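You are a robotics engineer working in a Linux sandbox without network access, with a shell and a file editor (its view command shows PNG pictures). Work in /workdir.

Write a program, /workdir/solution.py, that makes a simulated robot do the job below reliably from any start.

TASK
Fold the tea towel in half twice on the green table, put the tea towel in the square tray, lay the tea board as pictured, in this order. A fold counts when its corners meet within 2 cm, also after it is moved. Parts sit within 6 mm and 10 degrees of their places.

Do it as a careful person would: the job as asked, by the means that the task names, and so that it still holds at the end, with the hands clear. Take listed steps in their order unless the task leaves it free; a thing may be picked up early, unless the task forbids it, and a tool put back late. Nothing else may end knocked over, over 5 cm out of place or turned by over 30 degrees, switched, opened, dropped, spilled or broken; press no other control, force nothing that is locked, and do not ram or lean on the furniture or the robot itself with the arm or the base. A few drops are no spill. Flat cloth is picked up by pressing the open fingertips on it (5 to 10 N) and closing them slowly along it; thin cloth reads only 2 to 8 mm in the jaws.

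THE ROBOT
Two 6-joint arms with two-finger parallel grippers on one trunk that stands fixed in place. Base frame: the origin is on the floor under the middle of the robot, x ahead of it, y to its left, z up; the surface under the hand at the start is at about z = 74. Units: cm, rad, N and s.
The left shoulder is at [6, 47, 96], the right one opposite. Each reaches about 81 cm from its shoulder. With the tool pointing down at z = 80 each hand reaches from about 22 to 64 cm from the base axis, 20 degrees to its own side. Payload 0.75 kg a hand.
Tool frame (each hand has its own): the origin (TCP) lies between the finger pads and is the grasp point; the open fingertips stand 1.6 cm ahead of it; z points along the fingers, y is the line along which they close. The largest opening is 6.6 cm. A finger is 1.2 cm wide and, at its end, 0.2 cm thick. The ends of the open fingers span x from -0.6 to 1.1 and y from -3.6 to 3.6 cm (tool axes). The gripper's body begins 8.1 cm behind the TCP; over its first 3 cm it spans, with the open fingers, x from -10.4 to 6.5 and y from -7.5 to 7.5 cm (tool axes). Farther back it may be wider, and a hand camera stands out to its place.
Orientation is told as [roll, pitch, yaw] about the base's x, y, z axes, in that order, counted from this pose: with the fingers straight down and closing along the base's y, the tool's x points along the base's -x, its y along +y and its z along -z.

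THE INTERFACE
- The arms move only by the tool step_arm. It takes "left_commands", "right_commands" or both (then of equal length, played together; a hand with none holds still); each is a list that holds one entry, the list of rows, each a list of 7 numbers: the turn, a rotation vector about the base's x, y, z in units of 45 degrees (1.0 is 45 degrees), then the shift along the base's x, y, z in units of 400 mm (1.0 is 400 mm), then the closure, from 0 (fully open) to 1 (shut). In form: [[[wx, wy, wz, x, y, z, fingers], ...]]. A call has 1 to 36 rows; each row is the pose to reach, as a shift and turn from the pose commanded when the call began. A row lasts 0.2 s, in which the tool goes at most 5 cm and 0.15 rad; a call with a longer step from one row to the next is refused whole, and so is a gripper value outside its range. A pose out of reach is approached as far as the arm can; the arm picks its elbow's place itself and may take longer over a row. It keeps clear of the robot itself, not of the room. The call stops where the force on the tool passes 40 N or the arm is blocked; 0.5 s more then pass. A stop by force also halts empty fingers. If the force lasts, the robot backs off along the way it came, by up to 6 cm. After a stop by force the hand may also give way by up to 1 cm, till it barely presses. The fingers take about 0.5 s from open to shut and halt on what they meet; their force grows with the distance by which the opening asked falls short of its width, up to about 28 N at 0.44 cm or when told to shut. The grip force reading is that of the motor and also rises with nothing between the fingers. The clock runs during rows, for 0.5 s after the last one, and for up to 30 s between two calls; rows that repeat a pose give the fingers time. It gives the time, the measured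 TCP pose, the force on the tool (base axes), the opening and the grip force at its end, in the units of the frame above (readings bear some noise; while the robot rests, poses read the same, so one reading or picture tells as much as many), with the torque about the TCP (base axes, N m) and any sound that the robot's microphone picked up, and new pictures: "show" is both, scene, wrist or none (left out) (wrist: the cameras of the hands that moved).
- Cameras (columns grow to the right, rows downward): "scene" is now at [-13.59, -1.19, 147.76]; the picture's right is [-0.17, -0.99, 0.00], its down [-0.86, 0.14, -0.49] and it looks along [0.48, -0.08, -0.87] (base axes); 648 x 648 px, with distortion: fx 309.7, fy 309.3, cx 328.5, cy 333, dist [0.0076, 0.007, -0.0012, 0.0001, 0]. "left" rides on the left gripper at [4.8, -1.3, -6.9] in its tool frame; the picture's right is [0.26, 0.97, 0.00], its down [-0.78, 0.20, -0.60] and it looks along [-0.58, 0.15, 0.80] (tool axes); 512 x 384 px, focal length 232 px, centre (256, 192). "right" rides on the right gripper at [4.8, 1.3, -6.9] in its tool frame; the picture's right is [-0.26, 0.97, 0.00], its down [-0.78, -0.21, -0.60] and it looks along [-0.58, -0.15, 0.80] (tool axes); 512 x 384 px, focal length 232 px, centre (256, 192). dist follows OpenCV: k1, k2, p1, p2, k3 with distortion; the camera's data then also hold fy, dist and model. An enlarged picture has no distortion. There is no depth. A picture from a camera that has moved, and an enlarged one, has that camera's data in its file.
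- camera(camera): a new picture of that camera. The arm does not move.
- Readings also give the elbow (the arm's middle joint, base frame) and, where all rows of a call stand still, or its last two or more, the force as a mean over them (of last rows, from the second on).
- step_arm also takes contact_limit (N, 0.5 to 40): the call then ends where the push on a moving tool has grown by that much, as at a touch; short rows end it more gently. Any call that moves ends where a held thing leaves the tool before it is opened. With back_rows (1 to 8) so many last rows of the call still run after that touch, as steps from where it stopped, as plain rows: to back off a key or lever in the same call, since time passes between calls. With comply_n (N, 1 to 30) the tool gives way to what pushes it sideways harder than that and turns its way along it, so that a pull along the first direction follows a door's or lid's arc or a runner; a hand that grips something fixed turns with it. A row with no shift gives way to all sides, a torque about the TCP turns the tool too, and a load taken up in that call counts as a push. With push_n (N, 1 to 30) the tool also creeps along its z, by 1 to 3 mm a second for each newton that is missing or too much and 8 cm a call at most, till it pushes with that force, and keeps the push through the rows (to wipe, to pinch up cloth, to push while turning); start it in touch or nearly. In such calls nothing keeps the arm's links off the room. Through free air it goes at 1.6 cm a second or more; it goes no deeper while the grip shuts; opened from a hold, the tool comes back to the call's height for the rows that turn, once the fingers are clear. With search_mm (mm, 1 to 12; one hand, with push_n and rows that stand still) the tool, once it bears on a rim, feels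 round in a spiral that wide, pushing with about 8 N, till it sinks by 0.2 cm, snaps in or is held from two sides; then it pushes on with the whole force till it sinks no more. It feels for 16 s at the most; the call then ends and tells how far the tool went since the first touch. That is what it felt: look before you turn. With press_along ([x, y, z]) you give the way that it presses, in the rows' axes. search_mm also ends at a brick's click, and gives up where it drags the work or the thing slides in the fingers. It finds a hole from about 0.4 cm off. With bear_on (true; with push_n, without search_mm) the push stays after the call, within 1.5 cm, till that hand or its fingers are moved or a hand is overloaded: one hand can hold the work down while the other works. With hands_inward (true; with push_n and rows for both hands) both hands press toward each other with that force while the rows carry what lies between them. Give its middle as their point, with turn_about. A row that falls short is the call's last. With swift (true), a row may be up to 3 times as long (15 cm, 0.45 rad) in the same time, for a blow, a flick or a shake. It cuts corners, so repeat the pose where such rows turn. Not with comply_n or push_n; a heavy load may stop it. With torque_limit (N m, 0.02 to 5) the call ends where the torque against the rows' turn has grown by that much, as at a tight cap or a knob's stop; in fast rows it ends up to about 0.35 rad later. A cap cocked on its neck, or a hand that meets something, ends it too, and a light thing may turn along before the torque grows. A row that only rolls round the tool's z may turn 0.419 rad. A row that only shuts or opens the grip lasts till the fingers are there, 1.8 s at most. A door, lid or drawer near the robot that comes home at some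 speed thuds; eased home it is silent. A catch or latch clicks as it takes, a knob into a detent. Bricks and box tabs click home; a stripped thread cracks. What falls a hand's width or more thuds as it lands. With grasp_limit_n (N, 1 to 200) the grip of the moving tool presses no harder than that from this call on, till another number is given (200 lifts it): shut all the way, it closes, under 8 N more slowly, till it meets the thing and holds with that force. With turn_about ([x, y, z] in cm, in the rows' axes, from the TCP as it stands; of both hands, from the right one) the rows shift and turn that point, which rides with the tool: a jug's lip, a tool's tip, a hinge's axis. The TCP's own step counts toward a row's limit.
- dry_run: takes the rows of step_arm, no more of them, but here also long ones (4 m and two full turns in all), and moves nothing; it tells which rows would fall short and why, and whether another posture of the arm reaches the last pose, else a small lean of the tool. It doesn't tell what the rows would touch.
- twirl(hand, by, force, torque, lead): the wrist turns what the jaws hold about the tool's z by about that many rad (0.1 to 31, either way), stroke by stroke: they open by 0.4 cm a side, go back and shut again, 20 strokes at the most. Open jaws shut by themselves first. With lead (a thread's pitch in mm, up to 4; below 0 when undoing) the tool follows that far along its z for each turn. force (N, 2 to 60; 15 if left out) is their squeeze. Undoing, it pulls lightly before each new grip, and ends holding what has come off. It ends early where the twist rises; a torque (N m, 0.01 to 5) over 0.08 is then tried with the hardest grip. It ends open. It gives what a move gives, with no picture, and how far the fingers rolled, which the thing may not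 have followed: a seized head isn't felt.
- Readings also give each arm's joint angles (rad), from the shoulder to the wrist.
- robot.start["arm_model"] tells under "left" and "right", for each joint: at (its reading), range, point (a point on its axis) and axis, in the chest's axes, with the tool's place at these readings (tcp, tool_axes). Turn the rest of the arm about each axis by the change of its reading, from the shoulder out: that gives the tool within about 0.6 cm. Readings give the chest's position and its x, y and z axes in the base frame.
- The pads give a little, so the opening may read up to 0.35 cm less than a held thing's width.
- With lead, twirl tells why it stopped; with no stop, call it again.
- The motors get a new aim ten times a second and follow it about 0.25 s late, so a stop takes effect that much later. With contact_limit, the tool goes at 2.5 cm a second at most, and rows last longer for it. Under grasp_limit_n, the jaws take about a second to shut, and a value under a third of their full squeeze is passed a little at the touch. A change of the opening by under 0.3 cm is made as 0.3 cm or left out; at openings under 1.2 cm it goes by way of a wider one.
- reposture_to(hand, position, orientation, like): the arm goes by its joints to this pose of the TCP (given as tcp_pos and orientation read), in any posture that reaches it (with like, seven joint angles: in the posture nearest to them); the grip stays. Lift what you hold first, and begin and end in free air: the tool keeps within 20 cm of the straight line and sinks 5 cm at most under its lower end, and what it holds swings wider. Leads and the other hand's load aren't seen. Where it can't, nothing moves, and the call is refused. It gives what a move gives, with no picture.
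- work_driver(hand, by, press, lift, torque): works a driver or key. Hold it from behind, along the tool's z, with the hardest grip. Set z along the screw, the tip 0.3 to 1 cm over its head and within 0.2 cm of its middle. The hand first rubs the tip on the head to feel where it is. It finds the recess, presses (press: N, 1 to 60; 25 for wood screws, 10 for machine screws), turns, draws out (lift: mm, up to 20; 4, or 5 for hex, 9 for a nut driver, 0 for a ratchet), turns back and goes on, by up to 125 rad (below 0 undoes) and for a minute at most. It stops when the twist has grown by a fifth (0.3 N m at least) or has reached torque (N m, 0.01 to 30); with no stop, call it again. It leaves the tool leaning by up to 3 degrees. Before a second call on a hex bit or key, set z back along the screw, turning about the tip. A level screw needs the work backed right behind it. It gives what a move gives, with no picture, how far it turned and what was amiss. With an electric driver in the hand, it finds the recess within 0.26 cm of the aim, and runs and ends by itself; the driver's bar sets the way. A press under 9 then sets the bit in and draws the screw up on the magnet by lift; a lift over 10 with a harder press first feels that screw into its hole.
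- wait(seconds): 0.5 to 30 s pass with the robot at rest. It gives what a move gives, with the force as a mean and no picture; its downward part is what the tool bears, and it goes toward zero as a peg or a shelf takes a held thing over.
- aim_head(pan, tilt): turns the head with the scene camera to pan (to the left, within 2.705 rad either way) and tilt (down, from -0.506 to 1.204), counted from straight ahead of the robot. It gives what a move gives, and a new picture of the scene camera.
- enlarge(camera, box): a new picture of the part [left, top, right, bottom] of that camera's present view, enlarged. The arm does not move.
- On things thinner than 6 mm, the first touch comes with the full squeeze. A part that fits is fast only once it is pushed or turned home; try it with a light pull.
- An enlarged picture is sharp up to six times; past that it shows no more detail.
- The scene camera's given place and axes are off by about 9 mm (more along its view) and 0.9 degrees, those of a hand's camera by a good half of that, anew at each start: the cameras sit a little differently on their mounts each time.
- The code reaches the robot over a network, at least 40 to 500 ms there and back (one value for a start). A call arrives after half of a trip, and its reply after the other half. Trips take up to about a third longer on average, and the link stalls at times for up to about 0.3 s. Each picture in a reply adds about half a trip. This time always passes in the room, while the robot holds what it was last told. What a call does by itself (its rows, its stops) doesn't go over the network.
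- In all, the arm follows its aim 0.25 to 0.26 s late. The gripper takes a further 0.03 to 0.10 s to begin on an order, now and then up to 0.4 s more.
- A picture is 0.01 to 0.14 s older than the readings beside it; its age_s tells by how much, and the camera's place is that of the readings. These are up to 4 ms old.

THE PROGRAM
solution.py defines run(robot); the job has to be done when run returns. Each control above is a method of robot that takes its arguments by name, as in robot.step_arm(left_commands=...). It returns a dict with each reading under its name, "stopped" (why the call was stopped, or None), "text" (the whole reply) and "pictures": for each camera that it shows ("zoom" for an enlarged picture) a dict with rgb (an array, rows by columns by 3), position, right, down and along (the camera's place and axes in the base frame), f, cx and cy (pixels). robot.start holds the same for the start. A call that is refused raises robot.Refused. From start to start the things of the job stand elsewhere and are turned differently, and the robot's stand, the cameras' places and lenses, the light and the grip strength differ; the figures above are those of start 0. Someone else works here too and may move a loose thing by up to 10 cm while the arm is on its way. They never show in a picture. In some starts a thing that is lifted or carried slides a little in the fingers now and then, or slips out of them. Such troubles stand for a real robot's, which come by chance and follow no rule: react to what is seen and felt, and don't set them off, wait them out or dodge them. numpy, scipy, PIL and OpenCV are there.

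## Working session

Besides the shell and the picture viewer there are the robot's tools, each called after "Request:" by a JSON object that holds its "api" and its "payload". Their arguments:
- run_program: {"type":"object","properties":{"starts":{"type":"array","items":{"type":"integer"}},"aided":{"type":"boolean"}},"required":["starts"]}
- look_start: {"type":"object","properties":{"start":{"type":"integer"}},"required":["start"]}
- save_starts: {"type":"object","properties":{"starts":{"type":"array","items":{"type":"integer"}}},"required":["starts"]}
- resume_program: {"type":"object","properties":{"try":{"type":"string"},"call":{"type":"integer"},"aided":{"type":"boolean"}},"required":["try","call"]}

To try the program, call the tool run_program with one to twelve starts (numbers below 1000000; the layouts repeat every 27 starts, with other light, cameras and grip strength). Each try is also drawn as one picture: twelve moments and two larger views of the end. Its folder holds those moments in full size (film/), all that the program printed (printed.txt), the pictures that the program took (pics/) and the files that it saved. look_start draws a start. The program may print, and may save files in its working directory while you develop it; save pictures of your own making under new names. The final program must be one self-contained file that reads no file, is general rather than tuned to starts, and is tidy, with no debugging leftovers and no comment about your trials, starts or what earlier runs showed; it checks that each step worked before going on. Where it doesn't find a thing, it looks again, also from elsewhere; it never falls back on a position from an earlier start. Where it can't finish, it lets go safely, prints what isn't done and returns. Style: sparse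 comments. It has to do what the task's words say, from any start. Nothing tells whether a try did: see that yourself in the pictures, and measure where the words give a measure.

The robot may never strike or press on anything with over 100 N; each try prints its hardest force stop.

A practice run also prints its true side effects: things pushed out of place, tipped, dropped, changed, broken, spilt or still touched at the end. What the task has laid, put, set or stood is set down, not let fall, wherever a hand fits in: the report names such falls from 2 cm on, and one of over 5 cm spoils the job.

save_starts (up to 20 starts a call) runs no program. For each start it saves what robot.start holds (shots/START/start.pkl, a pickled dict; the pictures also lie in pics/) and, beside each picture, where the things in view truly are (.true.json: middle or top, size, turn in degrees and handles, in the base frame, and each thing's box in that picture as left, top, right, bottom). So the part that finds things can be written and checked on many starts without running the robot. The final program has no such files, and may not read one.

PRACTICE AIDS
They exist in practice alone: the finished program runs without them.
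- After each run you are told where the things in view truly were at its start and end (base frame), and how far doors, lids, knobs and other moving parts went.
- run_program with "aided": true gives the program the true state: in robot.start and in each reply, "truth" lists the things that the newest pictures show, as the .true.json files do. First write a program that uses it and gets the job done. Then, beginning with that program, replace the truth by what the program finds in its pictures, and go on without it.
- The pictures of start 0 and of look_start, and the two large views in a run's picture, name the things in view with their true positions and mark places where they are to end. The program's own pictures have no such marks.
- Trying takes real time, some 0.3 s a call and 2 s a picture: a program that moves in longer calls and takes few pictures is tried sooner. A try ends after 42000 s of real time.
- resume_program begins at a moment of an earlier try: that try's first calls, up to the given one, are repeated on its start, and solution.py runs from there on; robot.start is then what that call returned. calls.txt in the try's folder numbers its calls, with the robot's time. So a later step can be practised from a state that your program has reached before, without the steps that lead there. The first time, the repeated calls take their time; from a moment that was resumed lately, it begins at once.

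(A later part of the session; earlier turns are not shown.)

```bash
cd /workdir && cat exp/t3.py exp/e14.py exp/r16.py exp/dev.py; cat build.sh
```

```text
def fingers(rig,h):
    p,a=rig.pose(h); o=rig.opening(h)/2
    return np.round([p+a@(PAD+[0,s*o,0])-[0,0,TABLE] for s in (1,-1)],2).tolist()
def watch_folder(detail=False):
    trace(Folder,'fetch','unpinch','spread_by_one','stretch','trail','put_down','fold_once','fold_again','to_tray','lies_flat')
    def wrapm(name,after,before=None):
        f=getattr(Folder,name)
        def g(self,*a,**k):
            if before: before(self,*a)
            r=f(self,*a,**k); after(self,r,*a); return r
        setattr(Folder,name,g)
    def after_pinch(self,r,grips,*a):
        log(f'#{self.rig.robot.n} t={self.rig.robot.t} pinch',r,[(h,g.xy,round(np.degrees(g.yaw)),round(np.degrees(g.pitch)),'tip-aim',self.tips(h)-at(g.xy,TABLE),self.rig.opening(h)) for h,g in grips.items()])
    wrapm('pinch',after_pinch)
    def after_plan(self,r,cloth,*a): log('   plan',round(float(next(cloth.pairs())[0]),1),r and r[1:])
    wrapm('plan_spreading',after_plan)
    if detail:
        def mid(self): 
            hs=[h for h in HANDS if self.tips(h)[2]<TABLE+25] or HANDS; return np.mean([self.tips(h) for h in hs],0)
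        def sn(self,tag): m=mid(self); snap(self.rig,m[:2],tag,13,max(TABLE,m[2]-6))
        def after_follow(self,r,steps):
            log('      follow',r,[(h,self.tips(h)-[0,0,TABLE],'err',self.rig.position(h)-p[0]) for h,p in steps[-1].items()])
            if len(steps)>1: sn(self,'f')
        wrapm('follow',after_follow)
        wrapm('press',lambda self,r,grips,*a:log('      pressed',[(h,self.tips(h)-at(g.xy,TABLE)) for h,g in grips.items()]))
    def look(self,points,margin=3.0,floor=TABLE):
        rig=self.rig; view=rig.look("scene",at(points,floor),margin); t=rig.robot.truth.get('tea towel',{})
        n=f's{rig.robot.n:03d}'; cv2.imwrite(n+'.png',view.rgb[...,::-1]); tr=towel_truth(rig) if t else None
        pickle.dump(dict(f=view.f,centre=view.centre,position=view.position,axes=view.axes,green=view.green,corners=tr,floor=floor,ground=np.packbits(self.scene.ground),middle=(np.min(points,0)+np.max(points,0))/2,others=np.packbits(grown(self.scene.pixels_of_things(view),3))),open(n+'.pkl','wb'))
        log(f'#{rig.robot.n} t={rig.robot.t} rt={time.time()-_t0:.0f} SNAP',None if tr is None else np.round(tr-[0,0,TABLE],1).tolist(),'top',t.get('top_z'))
        return Cloth(view,(np.min(points,0)+np.max(points,0))/2,floor,grown(self.scene.pixels_of_things(view),3),self.scene.ground)
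    Folder.look=look
def flaws(cl,w,l):
    try: log('   flaws',cl.flaws(w,l),'corners',cl.corners.tolist() and np.round(cl.corners,1).tolist())
    except Trouble as e: log('   flaws',e)
def mism(rig):
    c=towel_truth(rig); return np.round(np.sort(cdist(c,c)[np.triu_indices(4,1)]),1).tolist()
def resume(robot,path,detail=True):
    d=pickle.load(open(path,'rb')); robot,rig,scene=load_state(robot,path); watch_folder(detail)
    F=Folder.__new__(Folder); F.rig,F.scene,F.porter=rig,scene,Porter(rig,scene); F.place=d['place']; F.home=F.place-2.3*AHEAD; F.zone=within(at(F.place,0.),FOLDING_SIZE,MAP.xy); F.map_room()
    return robot,rig,scene,F
import os
def rel(rig,out=-AHEAD,order=None):
    c=towel_truth(rig); d=c[:,:2]-c[:,:2].mean(0)
    return ' '.join(f'{n}({d[k]@out:.1f},{d[k]@left_of(out):.1f},z{c[k,2]-TABLE:.1f})' for n,k in zip('TABU',order))+' top %.1f'%(rig.robot.truth['tea towel']['top_z']-TABLE)
def layers(c0,far):
    d=c0[:,:2]-c0[:,:2].mean(0); s=1 if far=='right' else -1
    return [int(np.argmax(d@(s*np.array(w)))) for w in ([1,1],[-1,1],[-1,-1],[1,-1])]
def strip_rel(rig,o):
    c=towel_truth(rig); return f'near T-A {np.round(c[o[0]]-c[o[1]],1)} far U-B {np.round(c[o[3]]-c[o[2]],1)} top %.1f'%(rig.robot.truth['tea towel']['top_z']-TABLE)
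def wrist_snap(F,xy,floor,tag):
    rig=F.rig; p=holding('left',xy,floor-TABLE+10,bearing('left',xy))
    rig.move({'left':[(p[0]+5*UP,p[1],JAW),(*p,None)]}); snap(rig,xy,tag,7,floor,'left'); rig.park()
def say2(*a): print(*a); log('>>>',*a)
class Enough(Exception): pass
def instrument(robot,rig,scene,F,limit):
    prep=F.prepare; S=dict(k=0)
    def prepare(area=False):
        cl=prep(area); S['k']+=1; save_state(rig,scene,f"st{robot.n+1:03d}",place=F.place,fin=F.fin)
        try: log('   area %.2f'%(cl.area/TOWEL**2),'ears',cl.ears)
        except Exception as e: log('   ',e)
        return cl
    F.prepare=prepare
    def hook(name,f):
        g=getattr(F,name); setattr(F,name,lambda *a,**k:f(g,*a,**k))
    def drawing(g,m,o,hasty=False):
        r=g(m,o,hasty)
        if not hasty: S['on']=r[4]; log('   drawing',r[0],r[1],r[4])
        return r
    hook('plan_drawing',drawing)
    def halving(g,c,far): r=g(c,far); S['far']=far; log('   halving',far,r[0],r[2]); return r
    hook('plan_halving',halving)
    def slide(g,gr,s): log('   slide',[(h,x.xy,round(x.pitch,2),np.atleast_2d(s[h])[-1]) for h,x in gr.items()]); return g(gr,s)
    hook('slide',slide)
    def passes(g,*a):
        if robot.t>limit: raise Enough()
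        return g(*a)
    hook('plan_spreading',passes)
    def shot(tag,wrist=False):
        m=np.mean([F.tips(h) for h in HANDS],0); snap(rig,m[:2],tag,17,max(TABLE,m[2]-6)); log('      tips',[(h,F.tips(h)-[0,0,TABLE]) for h in HANDS])
        if 'o' in S: log('      ',strip_rel(rig,S['o']) if S['phase']==1 else rel(rig,-AHEAD,S['o']))
        if wrist:
            c=towel_truth(rig)[S['o']]; log(f'      abs TU {(c[0,0]+c[3,0])/2:.2f} {c[3,0]-c[0,0]:.1f} AB {(c[1,0]+c[2,0])/2:.2f} {c[2,0]-c[1,0]:.1f}')
            p=F.tips('left'); snap(rig,p[:2],tag+'L',7,p[2]+1.5,'left')
    def phase(n):
        def f(g,*a,**k):
            S['phase']=n
            if n==1: S['c0']=towel_truth(rig); S.pop('o',None)
            try: return g(*a,**k)
            finally: S['phase']=0
        return f
    S['phase']=0; hook('fold_once',phase(1)); hook('fold_again',phase(2))
    def after(tag,cond=lambda *a,**k:True):
        def f(g,*a,**k):
            r=g(*a,**k)
            if S['phase']==1 and 'far' in S: S['o']=layers(S['c0'],S['far'])
            if S['phase'] and cond(*a,**k): shot(tag,S['phase']==2)
            return r
        return f
    hook('gather',after('gath')); hook('take_ridge',after('took',lambda *a:V['gentle'])); hook('lift',after('hang',lambda s:len(s)>3)); hook('follow',after('land',lambda s,**k:k.get('speed')==1.8))
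    def pressed(g,grips,push):
        r=g(grips,push)
        if S['phase']==2: log('      press',[(h,x.xy,round(x.pitch,2),F.tips(h)-at(x.xy,TABLE)) for h,x in grips.items()])
        return r
    hook('press',pressed)
    return S
def cycle(robot,rig,scene,F,S,cl=None):
    if cl is None: k=S['k']; cl=F.spread(); say2('flat after',S['k']-k-1,'t',robot.t,mism(rig))
    if F.square_up(cl): cl=F.prepare(); log('squared',mism(rig))
    c0=towel_truth(rig)
    if not F.fold_once(cl): return say2('fold1 failed')
    o=S['o']=layers(c0,S['far']); log('LAYERS',o); cl=F.prepare(); say2('fold1',S['far'],strip_rel(rig,o))
    if mism(rig)[1]>4.5: return
    second(robot,rig,scene,F,S,cl)
def second(robot,rig,scene,F,S,cl):
    o=S['o']
    if not F.fold_again(cl): return say2('fold2 failed')
    cl=F.prepare(); say2('fold2',V['name'],mism(rig)[-1],rel(rig,-AHEAD,o))
    if mism(rig)[-1]>3: return
    if not F.to_tray(cl): return say2('tray failed')
    out=-S['on']; F.prepare(); say2('tray',mism(rig)[-1],rel(rig,out,o))
    c=towel_truth(rig); wrist_snap(F,(c[:,:2].mean(0)+scene.tray[:2])/2,TRAY_FLOOR,'w')
def start_number(): return int(os.getcwd().split('start')[-1].split('/')[0].split('_')[0]) if 'start' in os.getcwd() else 0
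VARS=[dict(name='A',strokes=((6.6,2.6),(6.6,2.6)),last=6.0,pitch=.78,inset=1.6,legs=7.3,gentle=0),
 dict(name='B',strokes=((6.6,2.6),),last=6.4,pitch=.9,inset=1.1,legs=9.0,gentle=0),
 dict(name='C',strokes=((5.1,2.9),),last=5.4,pitch=.7,inset=2.2,legs=10.8,gentle=4),
 dict(name='D',strokes=((5.1,2.9),),last=4.7,pitch=.85,inset=1.2,legs=10.8,gentle=0)]
STARTS=[14,41,68,95,3,30,57,84,12,39,21,48]
def run(robot):
    robot,rig,scene=begin(robot); watch_folder(); trace(Porter,'set_aside'); trace(Folder,'smooth','comb','swivel','retrieve','rub')
    F=Folder(rig,scene,Porter(rig,scene)); log('zone',F.place); S=instrument(robot,rig,scene,F,250)
    try:
        V.update(VARS[STARTS.index(start_number())%4])
        cycle(robot,rig,scene,F,S)
    except Enough: say2('enough')
    except Trouble as e: say2('trouble',e)
    except Exception: log(traceback.format_exc()); print('crash')


import pickle, time, sys
np.set_printoptions(linewidth=200,suppress=True,precision=2)
_log=open('log.txt','w'); _t0=time.time()
def log(*a): print(*a,file=_log,flush=True)
class Spy:
    def __init__(s,robot): s._r=robot; s.start=robot.start; s.Refused=robot.Refused; s.n=0; s.truth={}; s.t=0; s._note(robot.start)
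    def _note(s,r):
        s.t=r.get('time_s',s.t)
        if r.get('truth'):
            s.things=r['truth']; s.truth.update({t['name']:t for t in r['truth']})
    def __getattr__(s,k):
        f=getattr(s._r,k)
        def g(**kw):
            r=f(**kw); s.n+=1; s._note(r)
            if r.get('stopped'): log('   [call',s.n,'stopped]',r['stopped'][:90])
            return r
        return g
def say(rig,h,tag=''):
    l=rig.reading; p,R=rig.pose(h)
    log(f'#{rig.robot.n} t={rig.robot.t} rt={time.time()-_t0:.0f}',tag,h,p,lean_and_yaw(h,p,R),'F',l[h+'_ft_force'],'open',l[h+'_opening'],l[h+'_grip_force'])
_adj=adjust
def adjust(rig,s,b):
    b,m=_adj(rig,s,b); log('adjust',b,[c[0][0] for c in s],m); return b,m
def dump_cal(rig,board,**kw):
    pickle.dump(dict(errors=rig.errors,head=rig.head_errors,board=board,mount=rig.mount,lens=rig.lens['scene'].__dict__,**kw),open('calib.pkl','wb'))
import functools, traceback
def trace(cls,*names):
    for name in names:
        def wrapit(f,name=name):
            @functools.wraps(f)
            def g(self,*a,**k):
                def sh(x):
                    if isinstance(x,Thing): return f'{x.kind.name}{x.foot}y{x.yaw:.2f}p{x.proof:.2f}'
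                    if isinstance(x,Kind): return x.name
                    if isinstance(x,Cloth): return ''
                    if isinstance(x,Plan): return f'<{x.hand} c{x.cost:.1f} l{np.degrees(x.lean):.0f} {np.degrees(x.taking):.0f}>{np.degrees(x.setting):.0f}>'
                    if isinstance(x,np.ndarray): return str(x) if x.size<9 else '.'
                    if isinstance(x,(tuple,list)): return '('+','.join(map(sh,x))+')'
                    if callable(x): return 'f'
                    if isinstance(x,float): return f'{x:.2f}'
                    return str(x)[:60]
                rb=self.rig.robot; pre=' '.join(map(sh,a)); n0=rb.n
                r=f(self,*a,**k)
                log(f'#{n0}-{rb.n} t={rb.t} rt={time.time()-_t0:.0f} {name} {pre} -> {sh(r)}')
                return r
            return g
        setattr(cls,name,wrapit(getattr(cls,name)))
def begin(robot):
    robot=Spy(robot); rig=Rig(robot); rig.park(); rig.aim_head(-0.08,0.87); pano=rig.raw_panorama(); board=calibrate(rig,pano)
    scene=Scene(rig,board,rig.calibrated('scene',pano)); dump_cal(rig,board,pano=pano.__dict__)
    log('scene',board,scene.tray,[(t.kind.name,t.foot[:2],round(t.proof,2)) for t in scene.loose])
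    b=robot.truth.get('bamboo tea board'); robot.gauge=np.array(b['centre'][:2])-board[:2] if b else np.zeros(2); log('gauge',robot.gauge)
    return robot,rig,scene
KN={'cup stand':'cup stand','cup':'celadon cup','pot':'small clay pot','infuser':'steel infuser','lid':'clay lid'}
def true_of(rig,scene,kind,foot):
    T=[t for t in getattr(rig.robot,'things',[]) if t['name']==KN[kind.name]]
    if not T: return None
    t=min(T,key=lambda t:norm(np.array(t['centre'][:2])-foot[:2]))
    return np.r_[np.array(t['centre'][:2])-rig.robot.gauge,t['foot_top_z'][0]],t.get('tilt')
def watch_porter():
    trace(Porter,'approach','take','carry','lay','set_aside','search')
    for name in ('observe','in_hand'):
        def w(f,name=name):
            def g(self,hand,a,*b):
                r=f(self,hand,a,*b); kind=a if b else a.kind; exp=b[0] if b else a.foot; got=r if b else (r.foot if r else None)
                t=true_of(self.rig,self.scene,kind,exp)
                log(f'   #{self.rig.robot.n} {name} {kind.name} exp',exp,'seen-exp',None if got is None else got-exp,'true-exp',t and t[0]-exp,'tilt',t and t[1],'' if b or not r else f'proof {r.proof:.2f} yaw {r.yaw:.2f}','open',self.rig.opening(hand))
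                return r
            return g
        setattr(Porter,name,w(getattr(Porter,name)))
    def wg(f):
        def g(self,hand,position=None,axes=None,opening=None,**k):
            r=f(self,hand,position,axes,opening,**k)
            if position is not None: log('      go',position,'err',self.position(hand)-position)
            return r
        return g
    Rig.go=wg(Rig.go)
def final_report(rig,scene):
    rig.park(); rig.look('scene',at(scene.board,TABLE),22); T=rig.robot.things
    b=[t for t in T if 'tea board' in t['name']][0]; B=np.array([*b['centre'][:2],np.radians(b['yaw'])])
    for t in T:
        if t['name'] in KN.values():
            p=(np.array(t['centre'][:2])-B[:2])@rz(B[2])[:2,:2]; R=np.vstack([POT_RING,STAND_RINGS]); d=(p-R)[np.argmin(norm(p-R))]
            log('FINAL',t['name'],d,'off %.2f'%norm(d),t['foot_top_z'],'tilt',t['tilt'],'yaw',t['yaw']-b['yaw'] if 'pot' in t['name'] else '')
def save_state(rig,scene,name='state',**kw):
    d=dict(rig={k:v for k,v in rig.__dict__.items() if k not in('robot','reading','lens')},lens={k:dict(rgb=v.rgb,f=v.f,centre=v.centre,position=v.position,axes=v.axes) for k,v in rig.lens.items()},
      scene={k:v for k,v in scene.__dict__.items() if k not in('rig','view','loose','laid')},loose=[(KINDS.index(t.kind),t.foot,t.yaw,t.proof) for t in scene.loose],laid=[(KINDS.index(t.kind),t.foot,t.yaw,t.proof) for t in scene.laid],gauge=rig.robot.gauge,n=rig.robot.n,**kw)
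    rig.reading=rig.robot.wait(seconds=0.5); d['n']=rig.robot.n
    pickle.dump(d,open(name+'.pkl','wb')); log('STATE',name,'call',rig.robot.n,'t',rig.robot.t)
def load_state(robot,path):
    d=pickle.load(open(path,'rb')); robot=Spy(robot); robot.n=d['n']; robot.gauge=d['gauge']
    rig=Rig.__new__(Rig); rig.__dict__.update(d['rig']); rig.robot=robot; rig.reading=robot.start; rig.lens={k:View(**v) for k,v in d['lens'].items()}
    scene=Scene.__new__(Scene); scene.__dict__.update(d['scene']); scene.rig=rig
    scene.loose,scene.laid=[[Thing(KINDS[k],f,y,p) for k,f,y,p in d[n]] for n in('loose','laid')]
    return robot,rig,scene
def towel_truth(rig):
    t=rig.robot.truth['tea towel']; return np.array(t['own_corners'])-at(rig.robot.gauge,0.)
def snap(rig,c,tag='',margin=21,z=TABLE,cam='scene'):
    v=rig.look(cam,at(c,z),margin); t=rig.robot.truth.get('tea towel',{})
    cv2.imwrite(f's{rig.robot.n:03d}_{tag}.png',v.rgb[...,::-1]); pickle.dump(dict(f=v.f,centre=v.centre,position=v.position,axes=v.axes,green=v.green,corners=towel_truth(rig)),open(f's{rig.robot.n:03d}_{tag}.pkl','wb'))
    log(f'#{rig.robot.n} t={rig.robot.t} rt={time.time()-_t0:.0f} SNAP {tag}',np.round(towel_truth(rig),1).tolist(),'open',t.get('lies_open'),'top',t.get('top_z'),'jaws',[rig.opening(h) for h in HANDS]); return v
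#!/bin/bash
# build.sh            -> final; build.sh exp/eN.py -> with dev hooks
cd /workdir
if [ -z "$1" ]; then cat src/*.py > solution.py; else cat src/*.py exp/dev.py "$@" > solution.py; fi
python3 -c "import ast;ast.parse(open('solution.py').read())"
```

```bash
cd /workdir && cat src/a_core.py
```

```text
"""Fold the tea towel twice, put it in the tray, then lay the tea board. Units: cm, rad, N."""
from dataclasses import dataclass, replace
from functools import cache, cached_property
from itertools import islice, permutations, product

import cv2
import numpy as np
from scipy import ndimage
from scipy.optimize import least_squares
from scipy.sparse import coo_matrix
from scipy.sparse.csgraph import dijkstra
from scipy.spatial.distance import cdist
from scipy.spatial.transform import Rotation

TABLE = 74.0
HANDS = ("left", "right")
SHOULDER = {"left": np.array([6.0, 47.0, 96.0]), "right": np.array([6.0, -47.0, 96.0])}
UPPER_ARM, FOREARM, HAND_LENGTH = 30.585, 30.0, 20.0
TIP = 1.6
JAW = 6.6
UP = np.array([0.0, 0.0, 1.0])
FINGERS_DOWN = np.diag([-1.0, 1.0, -1.0])
FLANGE = np.array([[0.0, 0.0, 1.0], [0.0, 1.0, 0.0], [-1.0, 0.0, 0.0]])
WORK_AREA = (16.0, -70.0), (90.0, 56.0)
PARK = {"left": np.array([30.0, 45.0, 104.0]), "right": np.array([26.0, -52.0, 104.0])}


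class Trouble(Exception):
    """A step did not work out."""


# ---------------------------------------------------------------- geometry

def norm(v):
    return np.linalg.norm(v, axis=-1)


def unit(v):
    return v / np.maximum(norm(v), 1e-9)[..., None]


def wrap(angle):
    return (angle + np.pi) % (2 * np.pi) - np.pi


def heading(angle):
    return np.stack([np.cos(angle), np.sin(angle)], -1)


def angle_of(v):
    return np.arctan2(v[..., 1], v[..., 0])


def at(xy, z):
    xy = np.asarray(xy, float)[..., :2]
    return np.concatenate([xy, np.broadcast_to(z, xy.shape[:-1])[..., None]], -1)


def turn(vector):
    return cv2.Rodrigues(np.array(vector, float))[0]


def turn_vector(matrix):
    return Rotation.from_matrix(matrix).as_rotvec()


def rx(a):
    return turn([a, 0, 0])


def ry(a):
    return turn([0, a, 0])


def rz(a):
    return turn([0, 0, a])


def tool(yaw, lean=0.0, toward=0.0):
    """Tool axes: turned by yaw about the vertical, then the fingers leant toward a heading."""
    return turn([lean * np.sin(toward), -lean * np.cos(toward), 0]) @ rz(yaw) @ FINGERS_DOWN


def bearing(hand, point):
    return angle_of(np.asarray(point)[:2] - SHOULDER[hand][:2])


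def lean_and_yaw(hand, position, axes):
    """Split tool axes into a lean vector and a yaw on the branch that the wrist can roll to."""
    side = np.cross(-UP, axes[:, 2])
    lean = unit(side) * np.arctan2(norm(side), -axes[2, 2])
    yaw = angle_of((turn(-lean) @ axes @ FINGERS_DOWN)[:, 0])
    waist = bearing(hand, position - HAND_LENGTH * axes[:, 2])
    return np.append(lean[:2], waist + wrap(yaw - waist))


def forward(hand, q):
    waist = rz(q[0])
    forearm = waist @ ry(q[1] + q[2] - np.pi / 2)
    wrist = SHOULDER[hand] + UPPER_ARM * (waist @ ry(q[1]))[:, 2] + FOREARM * forearm[:, 0]
    axes = forearm @ rx(q[3]) @ ry(q[4]) @ rx(q[5]) @ FLANGE
    return wrist + HAND_LENGTH * axes[:, 2], axes


def inverse(hand, position, axes):
    wrist = position - HAND_LENGTH * axes[:, 2] - SHOULDER[hand]
    waist = angle_of(wrist)
    cosine = (wrist @ wrist - UPPER_ARM ** 2 - FOREARM ** 2) / (2 * UPPER_ARM * FOREARM)
    elbow = np.arccos(np.clip(cosine, -1, 1))
    shoulder = (np.arctan2(norm(wrist[:2]), wrist[2])
                - np.arctan2(FOREARM * np.sin(elbow), UPPER_ARM + FOREARM * np.cos(elbow)))
    m = (rz(waist) @ ry(shoulder + elbow - np.pi / 2)).T @ axes @ FLANGE.T
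    return np.array([waist, shoulder, elbow, np.arctan2(m[1, 0], -m[2, 0]),
                     np.arccos(np.clip(m[0, 0], -1, 1)), np.arctan2(m[0, 1], m[0, 2])])


# An arm's errors: six encoder offsets, turn and shift of its camera, shift and tilt of its base, the shoulder's sag.
ARM_SPREAD = np.r_[0.012, 0.008, 0.008, 0.04, 0.03, 0.05, [0.007] * 3, [0.4] * 3, 0.45, 0.25, 0.12, 0.003, 0.003, 0.001]
ARM_USUAL = np.r_[np.zeros(17), 0.0015]


def joint_errors(q, errors):
    moment = np.sin(q[1]) + 0.7 * np.sin(q[1] + q[2]) + 0.2 * np.sin(q[1] + q[2] + q[4])
    return errors[:6] + [0, errors[17] * moment, 0, 0, 0, 0]


def true_pose(hand, position, axes, errors):
    q = inverse(hand, position, axes)
    position, axes = forward(hand, q + joint_errors(q, errors))
    tilt = turn([errors[15], errors[16], 0])
    return SHOULDER[hand] + errors[12:15] + tilt @ (position - SHOULDER[hand]), tilt @ axes


def nominal_pose(hand, position, axes, errors):
    tilt = turn([errors[15], errors[16], 0]).T
    q = inverse(hand, SHOULDER[hand] + tilt @ (position - SHOULDER[hand] - errors[12:15]), tilt @ axes)
    return forward(hand, q - joint_errors(q, errors))


def friction(q):
    """How far each joint trails its aim while it slides."""
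    return np.array([0.0027, 0.0128 + 0.0116 * abs(np.sin(q[1])), 0.008, 0.0015, 0.004, 0.0026])


def sag(q):
    return np.array([0.0, 0.03 * np.sin(q[1]), 0.0, 0.0, 0.0, 0.0])


def within_limits(aims):
    """Split the steps of all hands where one is too long for a row."""
    split = {hand: rows[:1] for hand, rows in aims.items()}
    for k in range(len(next(iter(aims.values()))) - 1):
        steps = {hand: (rows[k + 1][0] - rows[k][0], turn_vector(rows[k + 1][1] @ rows[k][1].T))
                 for hand, rows in aims.items()}
        count = 1 + int(max(max(norm(shift) / 4.9, norm(spin) / 0.147) for shift, spin in steps.values()))
        for hand, (shift, spin) in steps.items():
            position, axes, _ = aims[hand][k]
            split[hand] += [(position + part * shift, turn(part * spin) @ axes, aims[hand][k + 1][2])
                            for part in np.arange(1, count + 1) / count]
    return split


def strain(hand, position, axes):
    """How near a pose is to the arm's limits: 0 is easy, above 1 is out of reach."""
    q = inverse(hand, position, axes)
    stretch = norm(position - HAND_LENGTH * axes[:, 2] - SHOULDER[hand])
    return max(0.0, (stretch - 55) / 4.3, (21 - stretch) / 4, (q[1] - 1.25) / 0.14, (abs(q[3]) - 1.0) / 0.6,
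               (q[4] - 1.8) / 0.27, (0.45 - q[4]) / 0.25, (abs(q[5]) - 2.2) / 0.6)


def lean_to_reach(hand, point, stretch=58.0):
    """The least outward lean that brings the TCP to a point."""
    toward = bearing(hand, point)
    for lean in np.arange(0, 1.3, 0.02):
        if norm(point - HAND_LENGTH * tool(0, lean, toward)[:, 2] - SHOULDER[hand]) < stretch:
            break
    return lean


def reaching(hand, point, yaw):
    return tool(yaw, lean_to_reach(hand, point), bearing(hand, point))


# ---------------------------------------------------------------- pictures

class View:
    """A picture with its pinhole camera; axes holds right, down and along as columns."""

    def __init__(self, rgb, f, centre, position, axes, green=None):
        self.rgb, self.f, self.centre = rgb, f, np.asarray(centre, float)
        self.position, self.axes, self.green = position, axes, green

    @classmethod
    def of(cls, picture):
        u, _, v = np.linalg.svd(np.stack([picture[k] for k in ("right", "down", "along")], 1))
        return cls(picture["rgb"], picture["f"], [picture["cx"] - 0.5, picture["cy"] - 0.5],
                   np.array(picture["position"], float), u @ v)

    def placed(self, position, axes, green=None):
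        return View(self.rgb, self.f, self.centre, position, axes, green)

    def table_colour(self):
        colours = Grid(*WORK_AREA, 0.5).rectify(self, self.rgb, TABLE).reshape(-1, 3).astype(np.float32)
        red, green, blue = colours.T
        return np.median(colours[(2 * green > 1.06 * (red + blue)) & (green > 0.95 * red) & (green > 40)], 0) + 2

    @cached_property
    def levels(self):
        """Log colours, with the green table at zero."""
        return np.log((cv2.GaussianBlur(self.rgb.astype(np.float32), (0, 0), 1.0) + 2) / self.green)

    @cached_property
    def tones(self):
        light = self.levels[..., 1]
        red, blue = self.levels[..., 0] - light, self.levels[..., 2] - light
        grey = (red > 0.06) & (red < 0.3) & (blue > -0.08) & (blue < 0.3)
        clay = (red > 0.4) & (red + blue > 0.33)
        cloth = (red + blue > 0.12) & (red < 0.26) & (blue > 0.0)
        masks = {"green": np.hypot(red, blue) < 0.085, "clay": clay, "dark clay": clay & (light < -1.45),
                 "wood": (blue < -0.25) & (np.abs(red + blue) < 0.2), "white": grey & (light > -0.45),
                 "steel": grey | ((light < -1.2) & (red < 0.4) & (blue > -0.1)), "cloth": cloth,
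                 "blue": cloth & (blue > 0.125), "navy": cloth & (blue > 0.33), "lit": light > -0.4,
                 "seen": self.rgb.max(-1) > 0}
        return {name: mask.astype(np.float32) for name, mask in masks.items()}

    def project(self, points):
        local = (points - self.position) @ self.axes
        return self.centre + self.f * local[..., :2] / np.maximum(local[..., 2:], 0.1)

    def ray(self, pixels):
        return at((np.asarray(pixels) - self.centre) / self.f, 1.0) @ self.axes.T

    def on_plane(self, pixels, z):
        rays = self.ray(pixels)
        return self.position + rays * ((z - self.position[2]) / np.minimum(rays[..., 2:], -1e-3))

    def pixels_per_cm(self, points):
        return self.f / np.maximum((points - self.position) @ self.axes[:, 2], 0.1)

    def inside(self, pixels, margin=1):
        return np.all((pixels >= margin) & (pixels < np.array(self.rgb.shape[1::-1]) - 1 - margin), -1)


def sample(image, pixels):
    pixels = np.asarray(pixels, np.float32)
    return cv2.remap(image, pixels[..., 0], pixels[..., 1], cv2.INTER_LINEAR)


def disc(radius):
    size = 2 * int(round(radius)) + 1
    return cv2.getStructuringElement(cv2.MORPH_ELLIPSE, (size, size))


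def grown(mask, radius):
    return cv2.dilate(np.uint8(mask), disc(radius)) > 0


def shrunk(mask, radius):
    return cv2.erode(np.uint8(mask), disc(radius)) > 0


class Grid:
    """A patch of a level plane as an array: rows along x, columns along y."""

    def __init__(self, low, high, step):
        self.low, self.step = np.asarray(low, float), step
        axes = [np.arange(a, b, step) for a, b in zip(low, high)]
        self.xy = np.stack(np.meshgrid(*axes, indexing="ij"), -1)
        self.shape = self.xy.shape[:2]

    def rectify(self, view, image, z):
        return sample(image, view.project(at(self.xy, z)))

    def read(self, image, xy):
        index = (np.asarray(xy)[..., :2] - self.low) / self.step
        flat = ndimage.map_coordinates(image, index.reshape(-1, 2).T, order=1)
        return flat.reshape(index.shape[:-1])

    def index(self, xy):
        index = np.round((np.asarray(xy)[..., :2] - self.low) / self.step).astype(int)
        return tuple(np.moveaxis(np.clip(index, 0, np.array(self.shape) - 1), -1, 0))

    def distance_to(self, mask):
        return cv2.distanceTransform(np.uint8(~mask), cv2.DIST_L2, cv2.DIST_MASK_PRECISE).clip(0, 1e3) * self.step

    def outline(self, mask):
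        return self.low + self.step * cv2.convexHull(np.argwhere(mask).astype(np.int32))[:, 0]

    def peak(self, image):
        return self.xy[np.unravel_index(np.argmax(image), self.shape)]

    def ring_mean(self, image, inner, outer):
        n = int(outer / self.step) + 1
        radius = np.hypot(*np.mgrid[-n:n + 1, -n:n + 1]) * self.step
        kernel = ((radius >= inner) & (radius <= outer)).astype(np.float32)
        return cv2.filter2D(image.astype(np.float32), -1, kernel / kernel.sum(), borderType=cv2.BORDER_CONSTANT)


# ---------------------------------------------------------------- the robot

class Rig:
    """The robot in true coordinates: readings and commands pass through the calibration."""

    def __init__(self, robot):
        self.robot, self.reading = robot, robot.start
        self.errors = {hand: ARM_USUAL for hand in HANDS}
        self.head_errors = np.zeros(6)
        self.closure = {hand: 0.0 for hand in HANDS}
        self.aim = {hand: self.joints(hand) - sag(self.joints(hand)) for hand in HANDS}
        self.lens = {name: View.of(picture) for name, picture in robot.start["pictures"].items()}
        self.green = {name: view.table_colour() for name, view in self.lens.items()}
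        self.mount = {}
        for hand in HANDS:
            position, axes = self.read_pose(hand)
            self.mount[hand] = (axes.T @ (self.lens[hand].position - position), axes.T @ self.lens[hand].axes)

    def read_pose(self, hand):
        axes = Rotation.from_euler("xyz", self.reading[hand + "_orientation"]).as_matrix() @ FINGERS_DOWN
        return np.array(self.reading[hand + "_tcp_pos"]), axes

    def pose(self, hand):
        return true_pose(hand, *self.read_pose(hand), self.errors[hand])

    def position(self, hand):
        return self.pose(hand)[0]

    def axes(self, hand):
        return self.pose(hand)[1]

    def opening(self, hand):
        return self.reading[hand + "_opening"]

    def true_camera(self, camera, view, errors=None):
        """Where a camera really is, given the place that came with its picture."""
        if camera == "scene":
            errors = self.head_errors if errors is None else errors
            return view.position + errors[3:], turn(errors[:3]) @ view.axes
        errors = self.errors[camera] if errors is None else errors
        offset, turned = self.mount[camera]
        axes = view.axes @ turned.T
        position, axes = true_pose(camera, view.position - axes @ offset, axes, errors)
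        return position + axes @ (offset + errors[9:12]), axes @ turned @ turn(errors[6:9])

    def calibrated(self, camera, view):
        return view.placed(*self.true_camera(camera, view), self.green[camera])

    def camera_now(self, camera):
        lens = self.lens[camera]
        if camera != "scene":
            position, axes = self.read_pose(camera)
            lens = lens.placed(position + axes @ self.mount[camera][0], axes @ self.mount[camera][1])
        return self.calibrated(camera, lens)

    def aim_head(self, pan, tilt):
        self.reading = self.robot.aim_head(pan=pan, tilt=tilt)
        self.lens["scene"] = View.of(self.reading["pictures"]["scene"])

    def raw_look(self, camera, points, margin=0.0):
        """A picture enlarged on some points, with a margin in cm round them."""
        lens = self.camera_now(camera)
        size = np.array(lens.rgb.shape[1::-1])
        points = np.reshape(points, (-1, 3))
        pixels, pad = lens.project(points), margin * lens.pixels_per_cm(points)[:, None]
        low, high = (pixels - pad).min(0), (pixels + pad).max(0)
        box = size * np.clip(np.max((high - low) / size), 1 / 6, 1)
        if box[0] > 0.9 * size[0] and camera != "scene":
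            return View.of(self.robot.camera(camera=camera)["pictures"][camera])
        corner = np.clip((low + high - box) / 2, 0, size - box)
        reply = self.robot.enlarge(camera=camera, box=[int(v) for v in (*corner, *(corner + box))])
        return View.of(reply["pictures"]["zoom"])

    def look(self, camera, points, margin=0.0):
        return self.calibrated(camera, self.raw_look(camera, points, margin))

    def raw_panorama(self):
        """The whole work area as one sharp picture of the scene camera."""
        tiles = [self.raw_look("scene", at([[21, y + 19], [21, y - 19], [96, y]], TABLE), 2) for y in (-44, -6, 32)]
        f = max(tile.f for tile in tiles)
        lows = [-tile.centre * f / tile.f for tile in tiles]
        highs = [low + np.array(tile.rgb.shape[1::-1]) * f / tile.f for low, tile in zip(lows, tiles)]
        origin = np.min(lows, 0)
        size = tuple((np.max(highs, 0) - origin).astype(int).tolist())
        canvas = np.zeros((size[1], size[0], 3), np.uint8)
        for tile, low in zip(tiles, lows):
            affine = np.c_[np.eye(2) * f / tile.f, low - origin]
            covered = cv2.warpAffine(np.full(tile.rgb.shape[:2], 255, np.uint8), affine, size) == 255
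            canvas[covered] = cv2.warpAffine(tile.rgb, affine, size)[covered]
        return View(canvas, f, -origin, tiles[0].position, tiles[0].axes)

    def joints(self, hand):
        return inverse(hand, *self.read_pose(hand))

    def play(self, tracks, **options):
        """Run rows of true (position, axes, closure) for one or both hands; tells why it stopped."""
        before = {hand: self.joints(hand) for hand in tracks}
        aims, ends = {}, {}
        for hand, rows in tracks.items():
            q = before[hand]
            slack = np.clip(q - sag(q) - self.aim[hand], -friction(q), friction(q))
            aims[hand] = [(*forward(hand, q - slack - sag(q)), self.closure[hand])]
            for position, axes, closure in rows:
                last, q = q, inverse(hand, *nominal_pose(hand, position, axes, self.errors[hand]))
                slack = np.clip(slack - 8 * wrap(q - last), -friction(q), friction(q))
                aims[hand].append((*forward(hand, q - slack - sag(q)), closure))
            ends[hand] = q, slack
        stopped = self.send(within_limits(aims), options)
        for hand in tracks:
            q, (end, slack) = self.joints(hand), ends[hand]
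            slid = (np.abs(q - before[hand]) > 0.004) & (np.abs(slack) >= friction(end)) | ("push_n" in options)
            self.aim[hand] = q - sag(q) - np.clip(slack + ~slid * (q - end), -friction(q), friction(q))
        return stopped

    def send(self, aims, options):
        for first in range(0, len(next(iter(aims.values()))) - 1, 36):
            commands = {}
            for hand, rows in aims.items():
                (position, axes, _), *rows = rows[first:first + 37]
                commands[hand + "_commands"] = [[
                    [*(turn_vector(a @ axes.T) / (np.pi / 4)).tolist(), *((p - position) / 40).tolist(),
                     float(np.clip(closure, 0, 1))] for p, a, closure in rows]]
                self.closure[hand] = rows[-1][2]
            self.reading = self.robot.step_arm(**commands, **options)
            if self.reading["stopped"]:
                return self.reading["stopped"]
        return None

    def move(self, goals, speed=4.2, spin=0.125, rows=1, **options):
        """Go through waypoints (position, axes, opening) in straight lines; None keeps a value."""
        state = {}
        for hand in goals:
            position, axes = self.pose(hand)
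            state[hand] = np.r_[position, lean_and_yaw(hand, position, axes), self.closure[hand]]
        tracks = {hand: [] for hand in goals}
        for waypoints in zip(*goals.values()):
            ends = {}
            for hand, (position, axes, opening) in zip(goals, waypoints):
                end = ends[hand] = state[hand].copy()
                if position is not None:
                    end[:3] = position
                if axes is not None:
                    end[3:6] = lean_and_yaw(hand, end[:3], axes)
                if opening is not None:
                    end[6] = 1 - opening / JAW
            count = int(np.ceil(max(rows, *(max(norm((ends[h] - state[h])[:3]) / speed,
                                                norm((ends[h] - state[h])[3:6]) / spin) for h in goals))))
            for hand in goals:
                for s in np.linspace(state[hand], ends[hand], count + 1)[1:]:
                    tracks[hand].append((s[:3], turn([s[3], s[4], 0]) @ tool(s[5]), s[6]))
            state = ends
        return self.play(tracks, **options)

    def go(self, hand, position=None, axes=None, opening=None, **options):
        return self.move({hand: [(position, axes, opening)]}, **options)

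    def park(self, hands=HANDS):
        goals = {}
        for hand in hands:
            position = self.position(hand)
            raised = at(position, max(position[2], 92))
            goals[hand] = [(raised, None, None), (PARK[hand], tool(bearing(hand, PARK[hand])), JAW)]
        self.move(goals)
```

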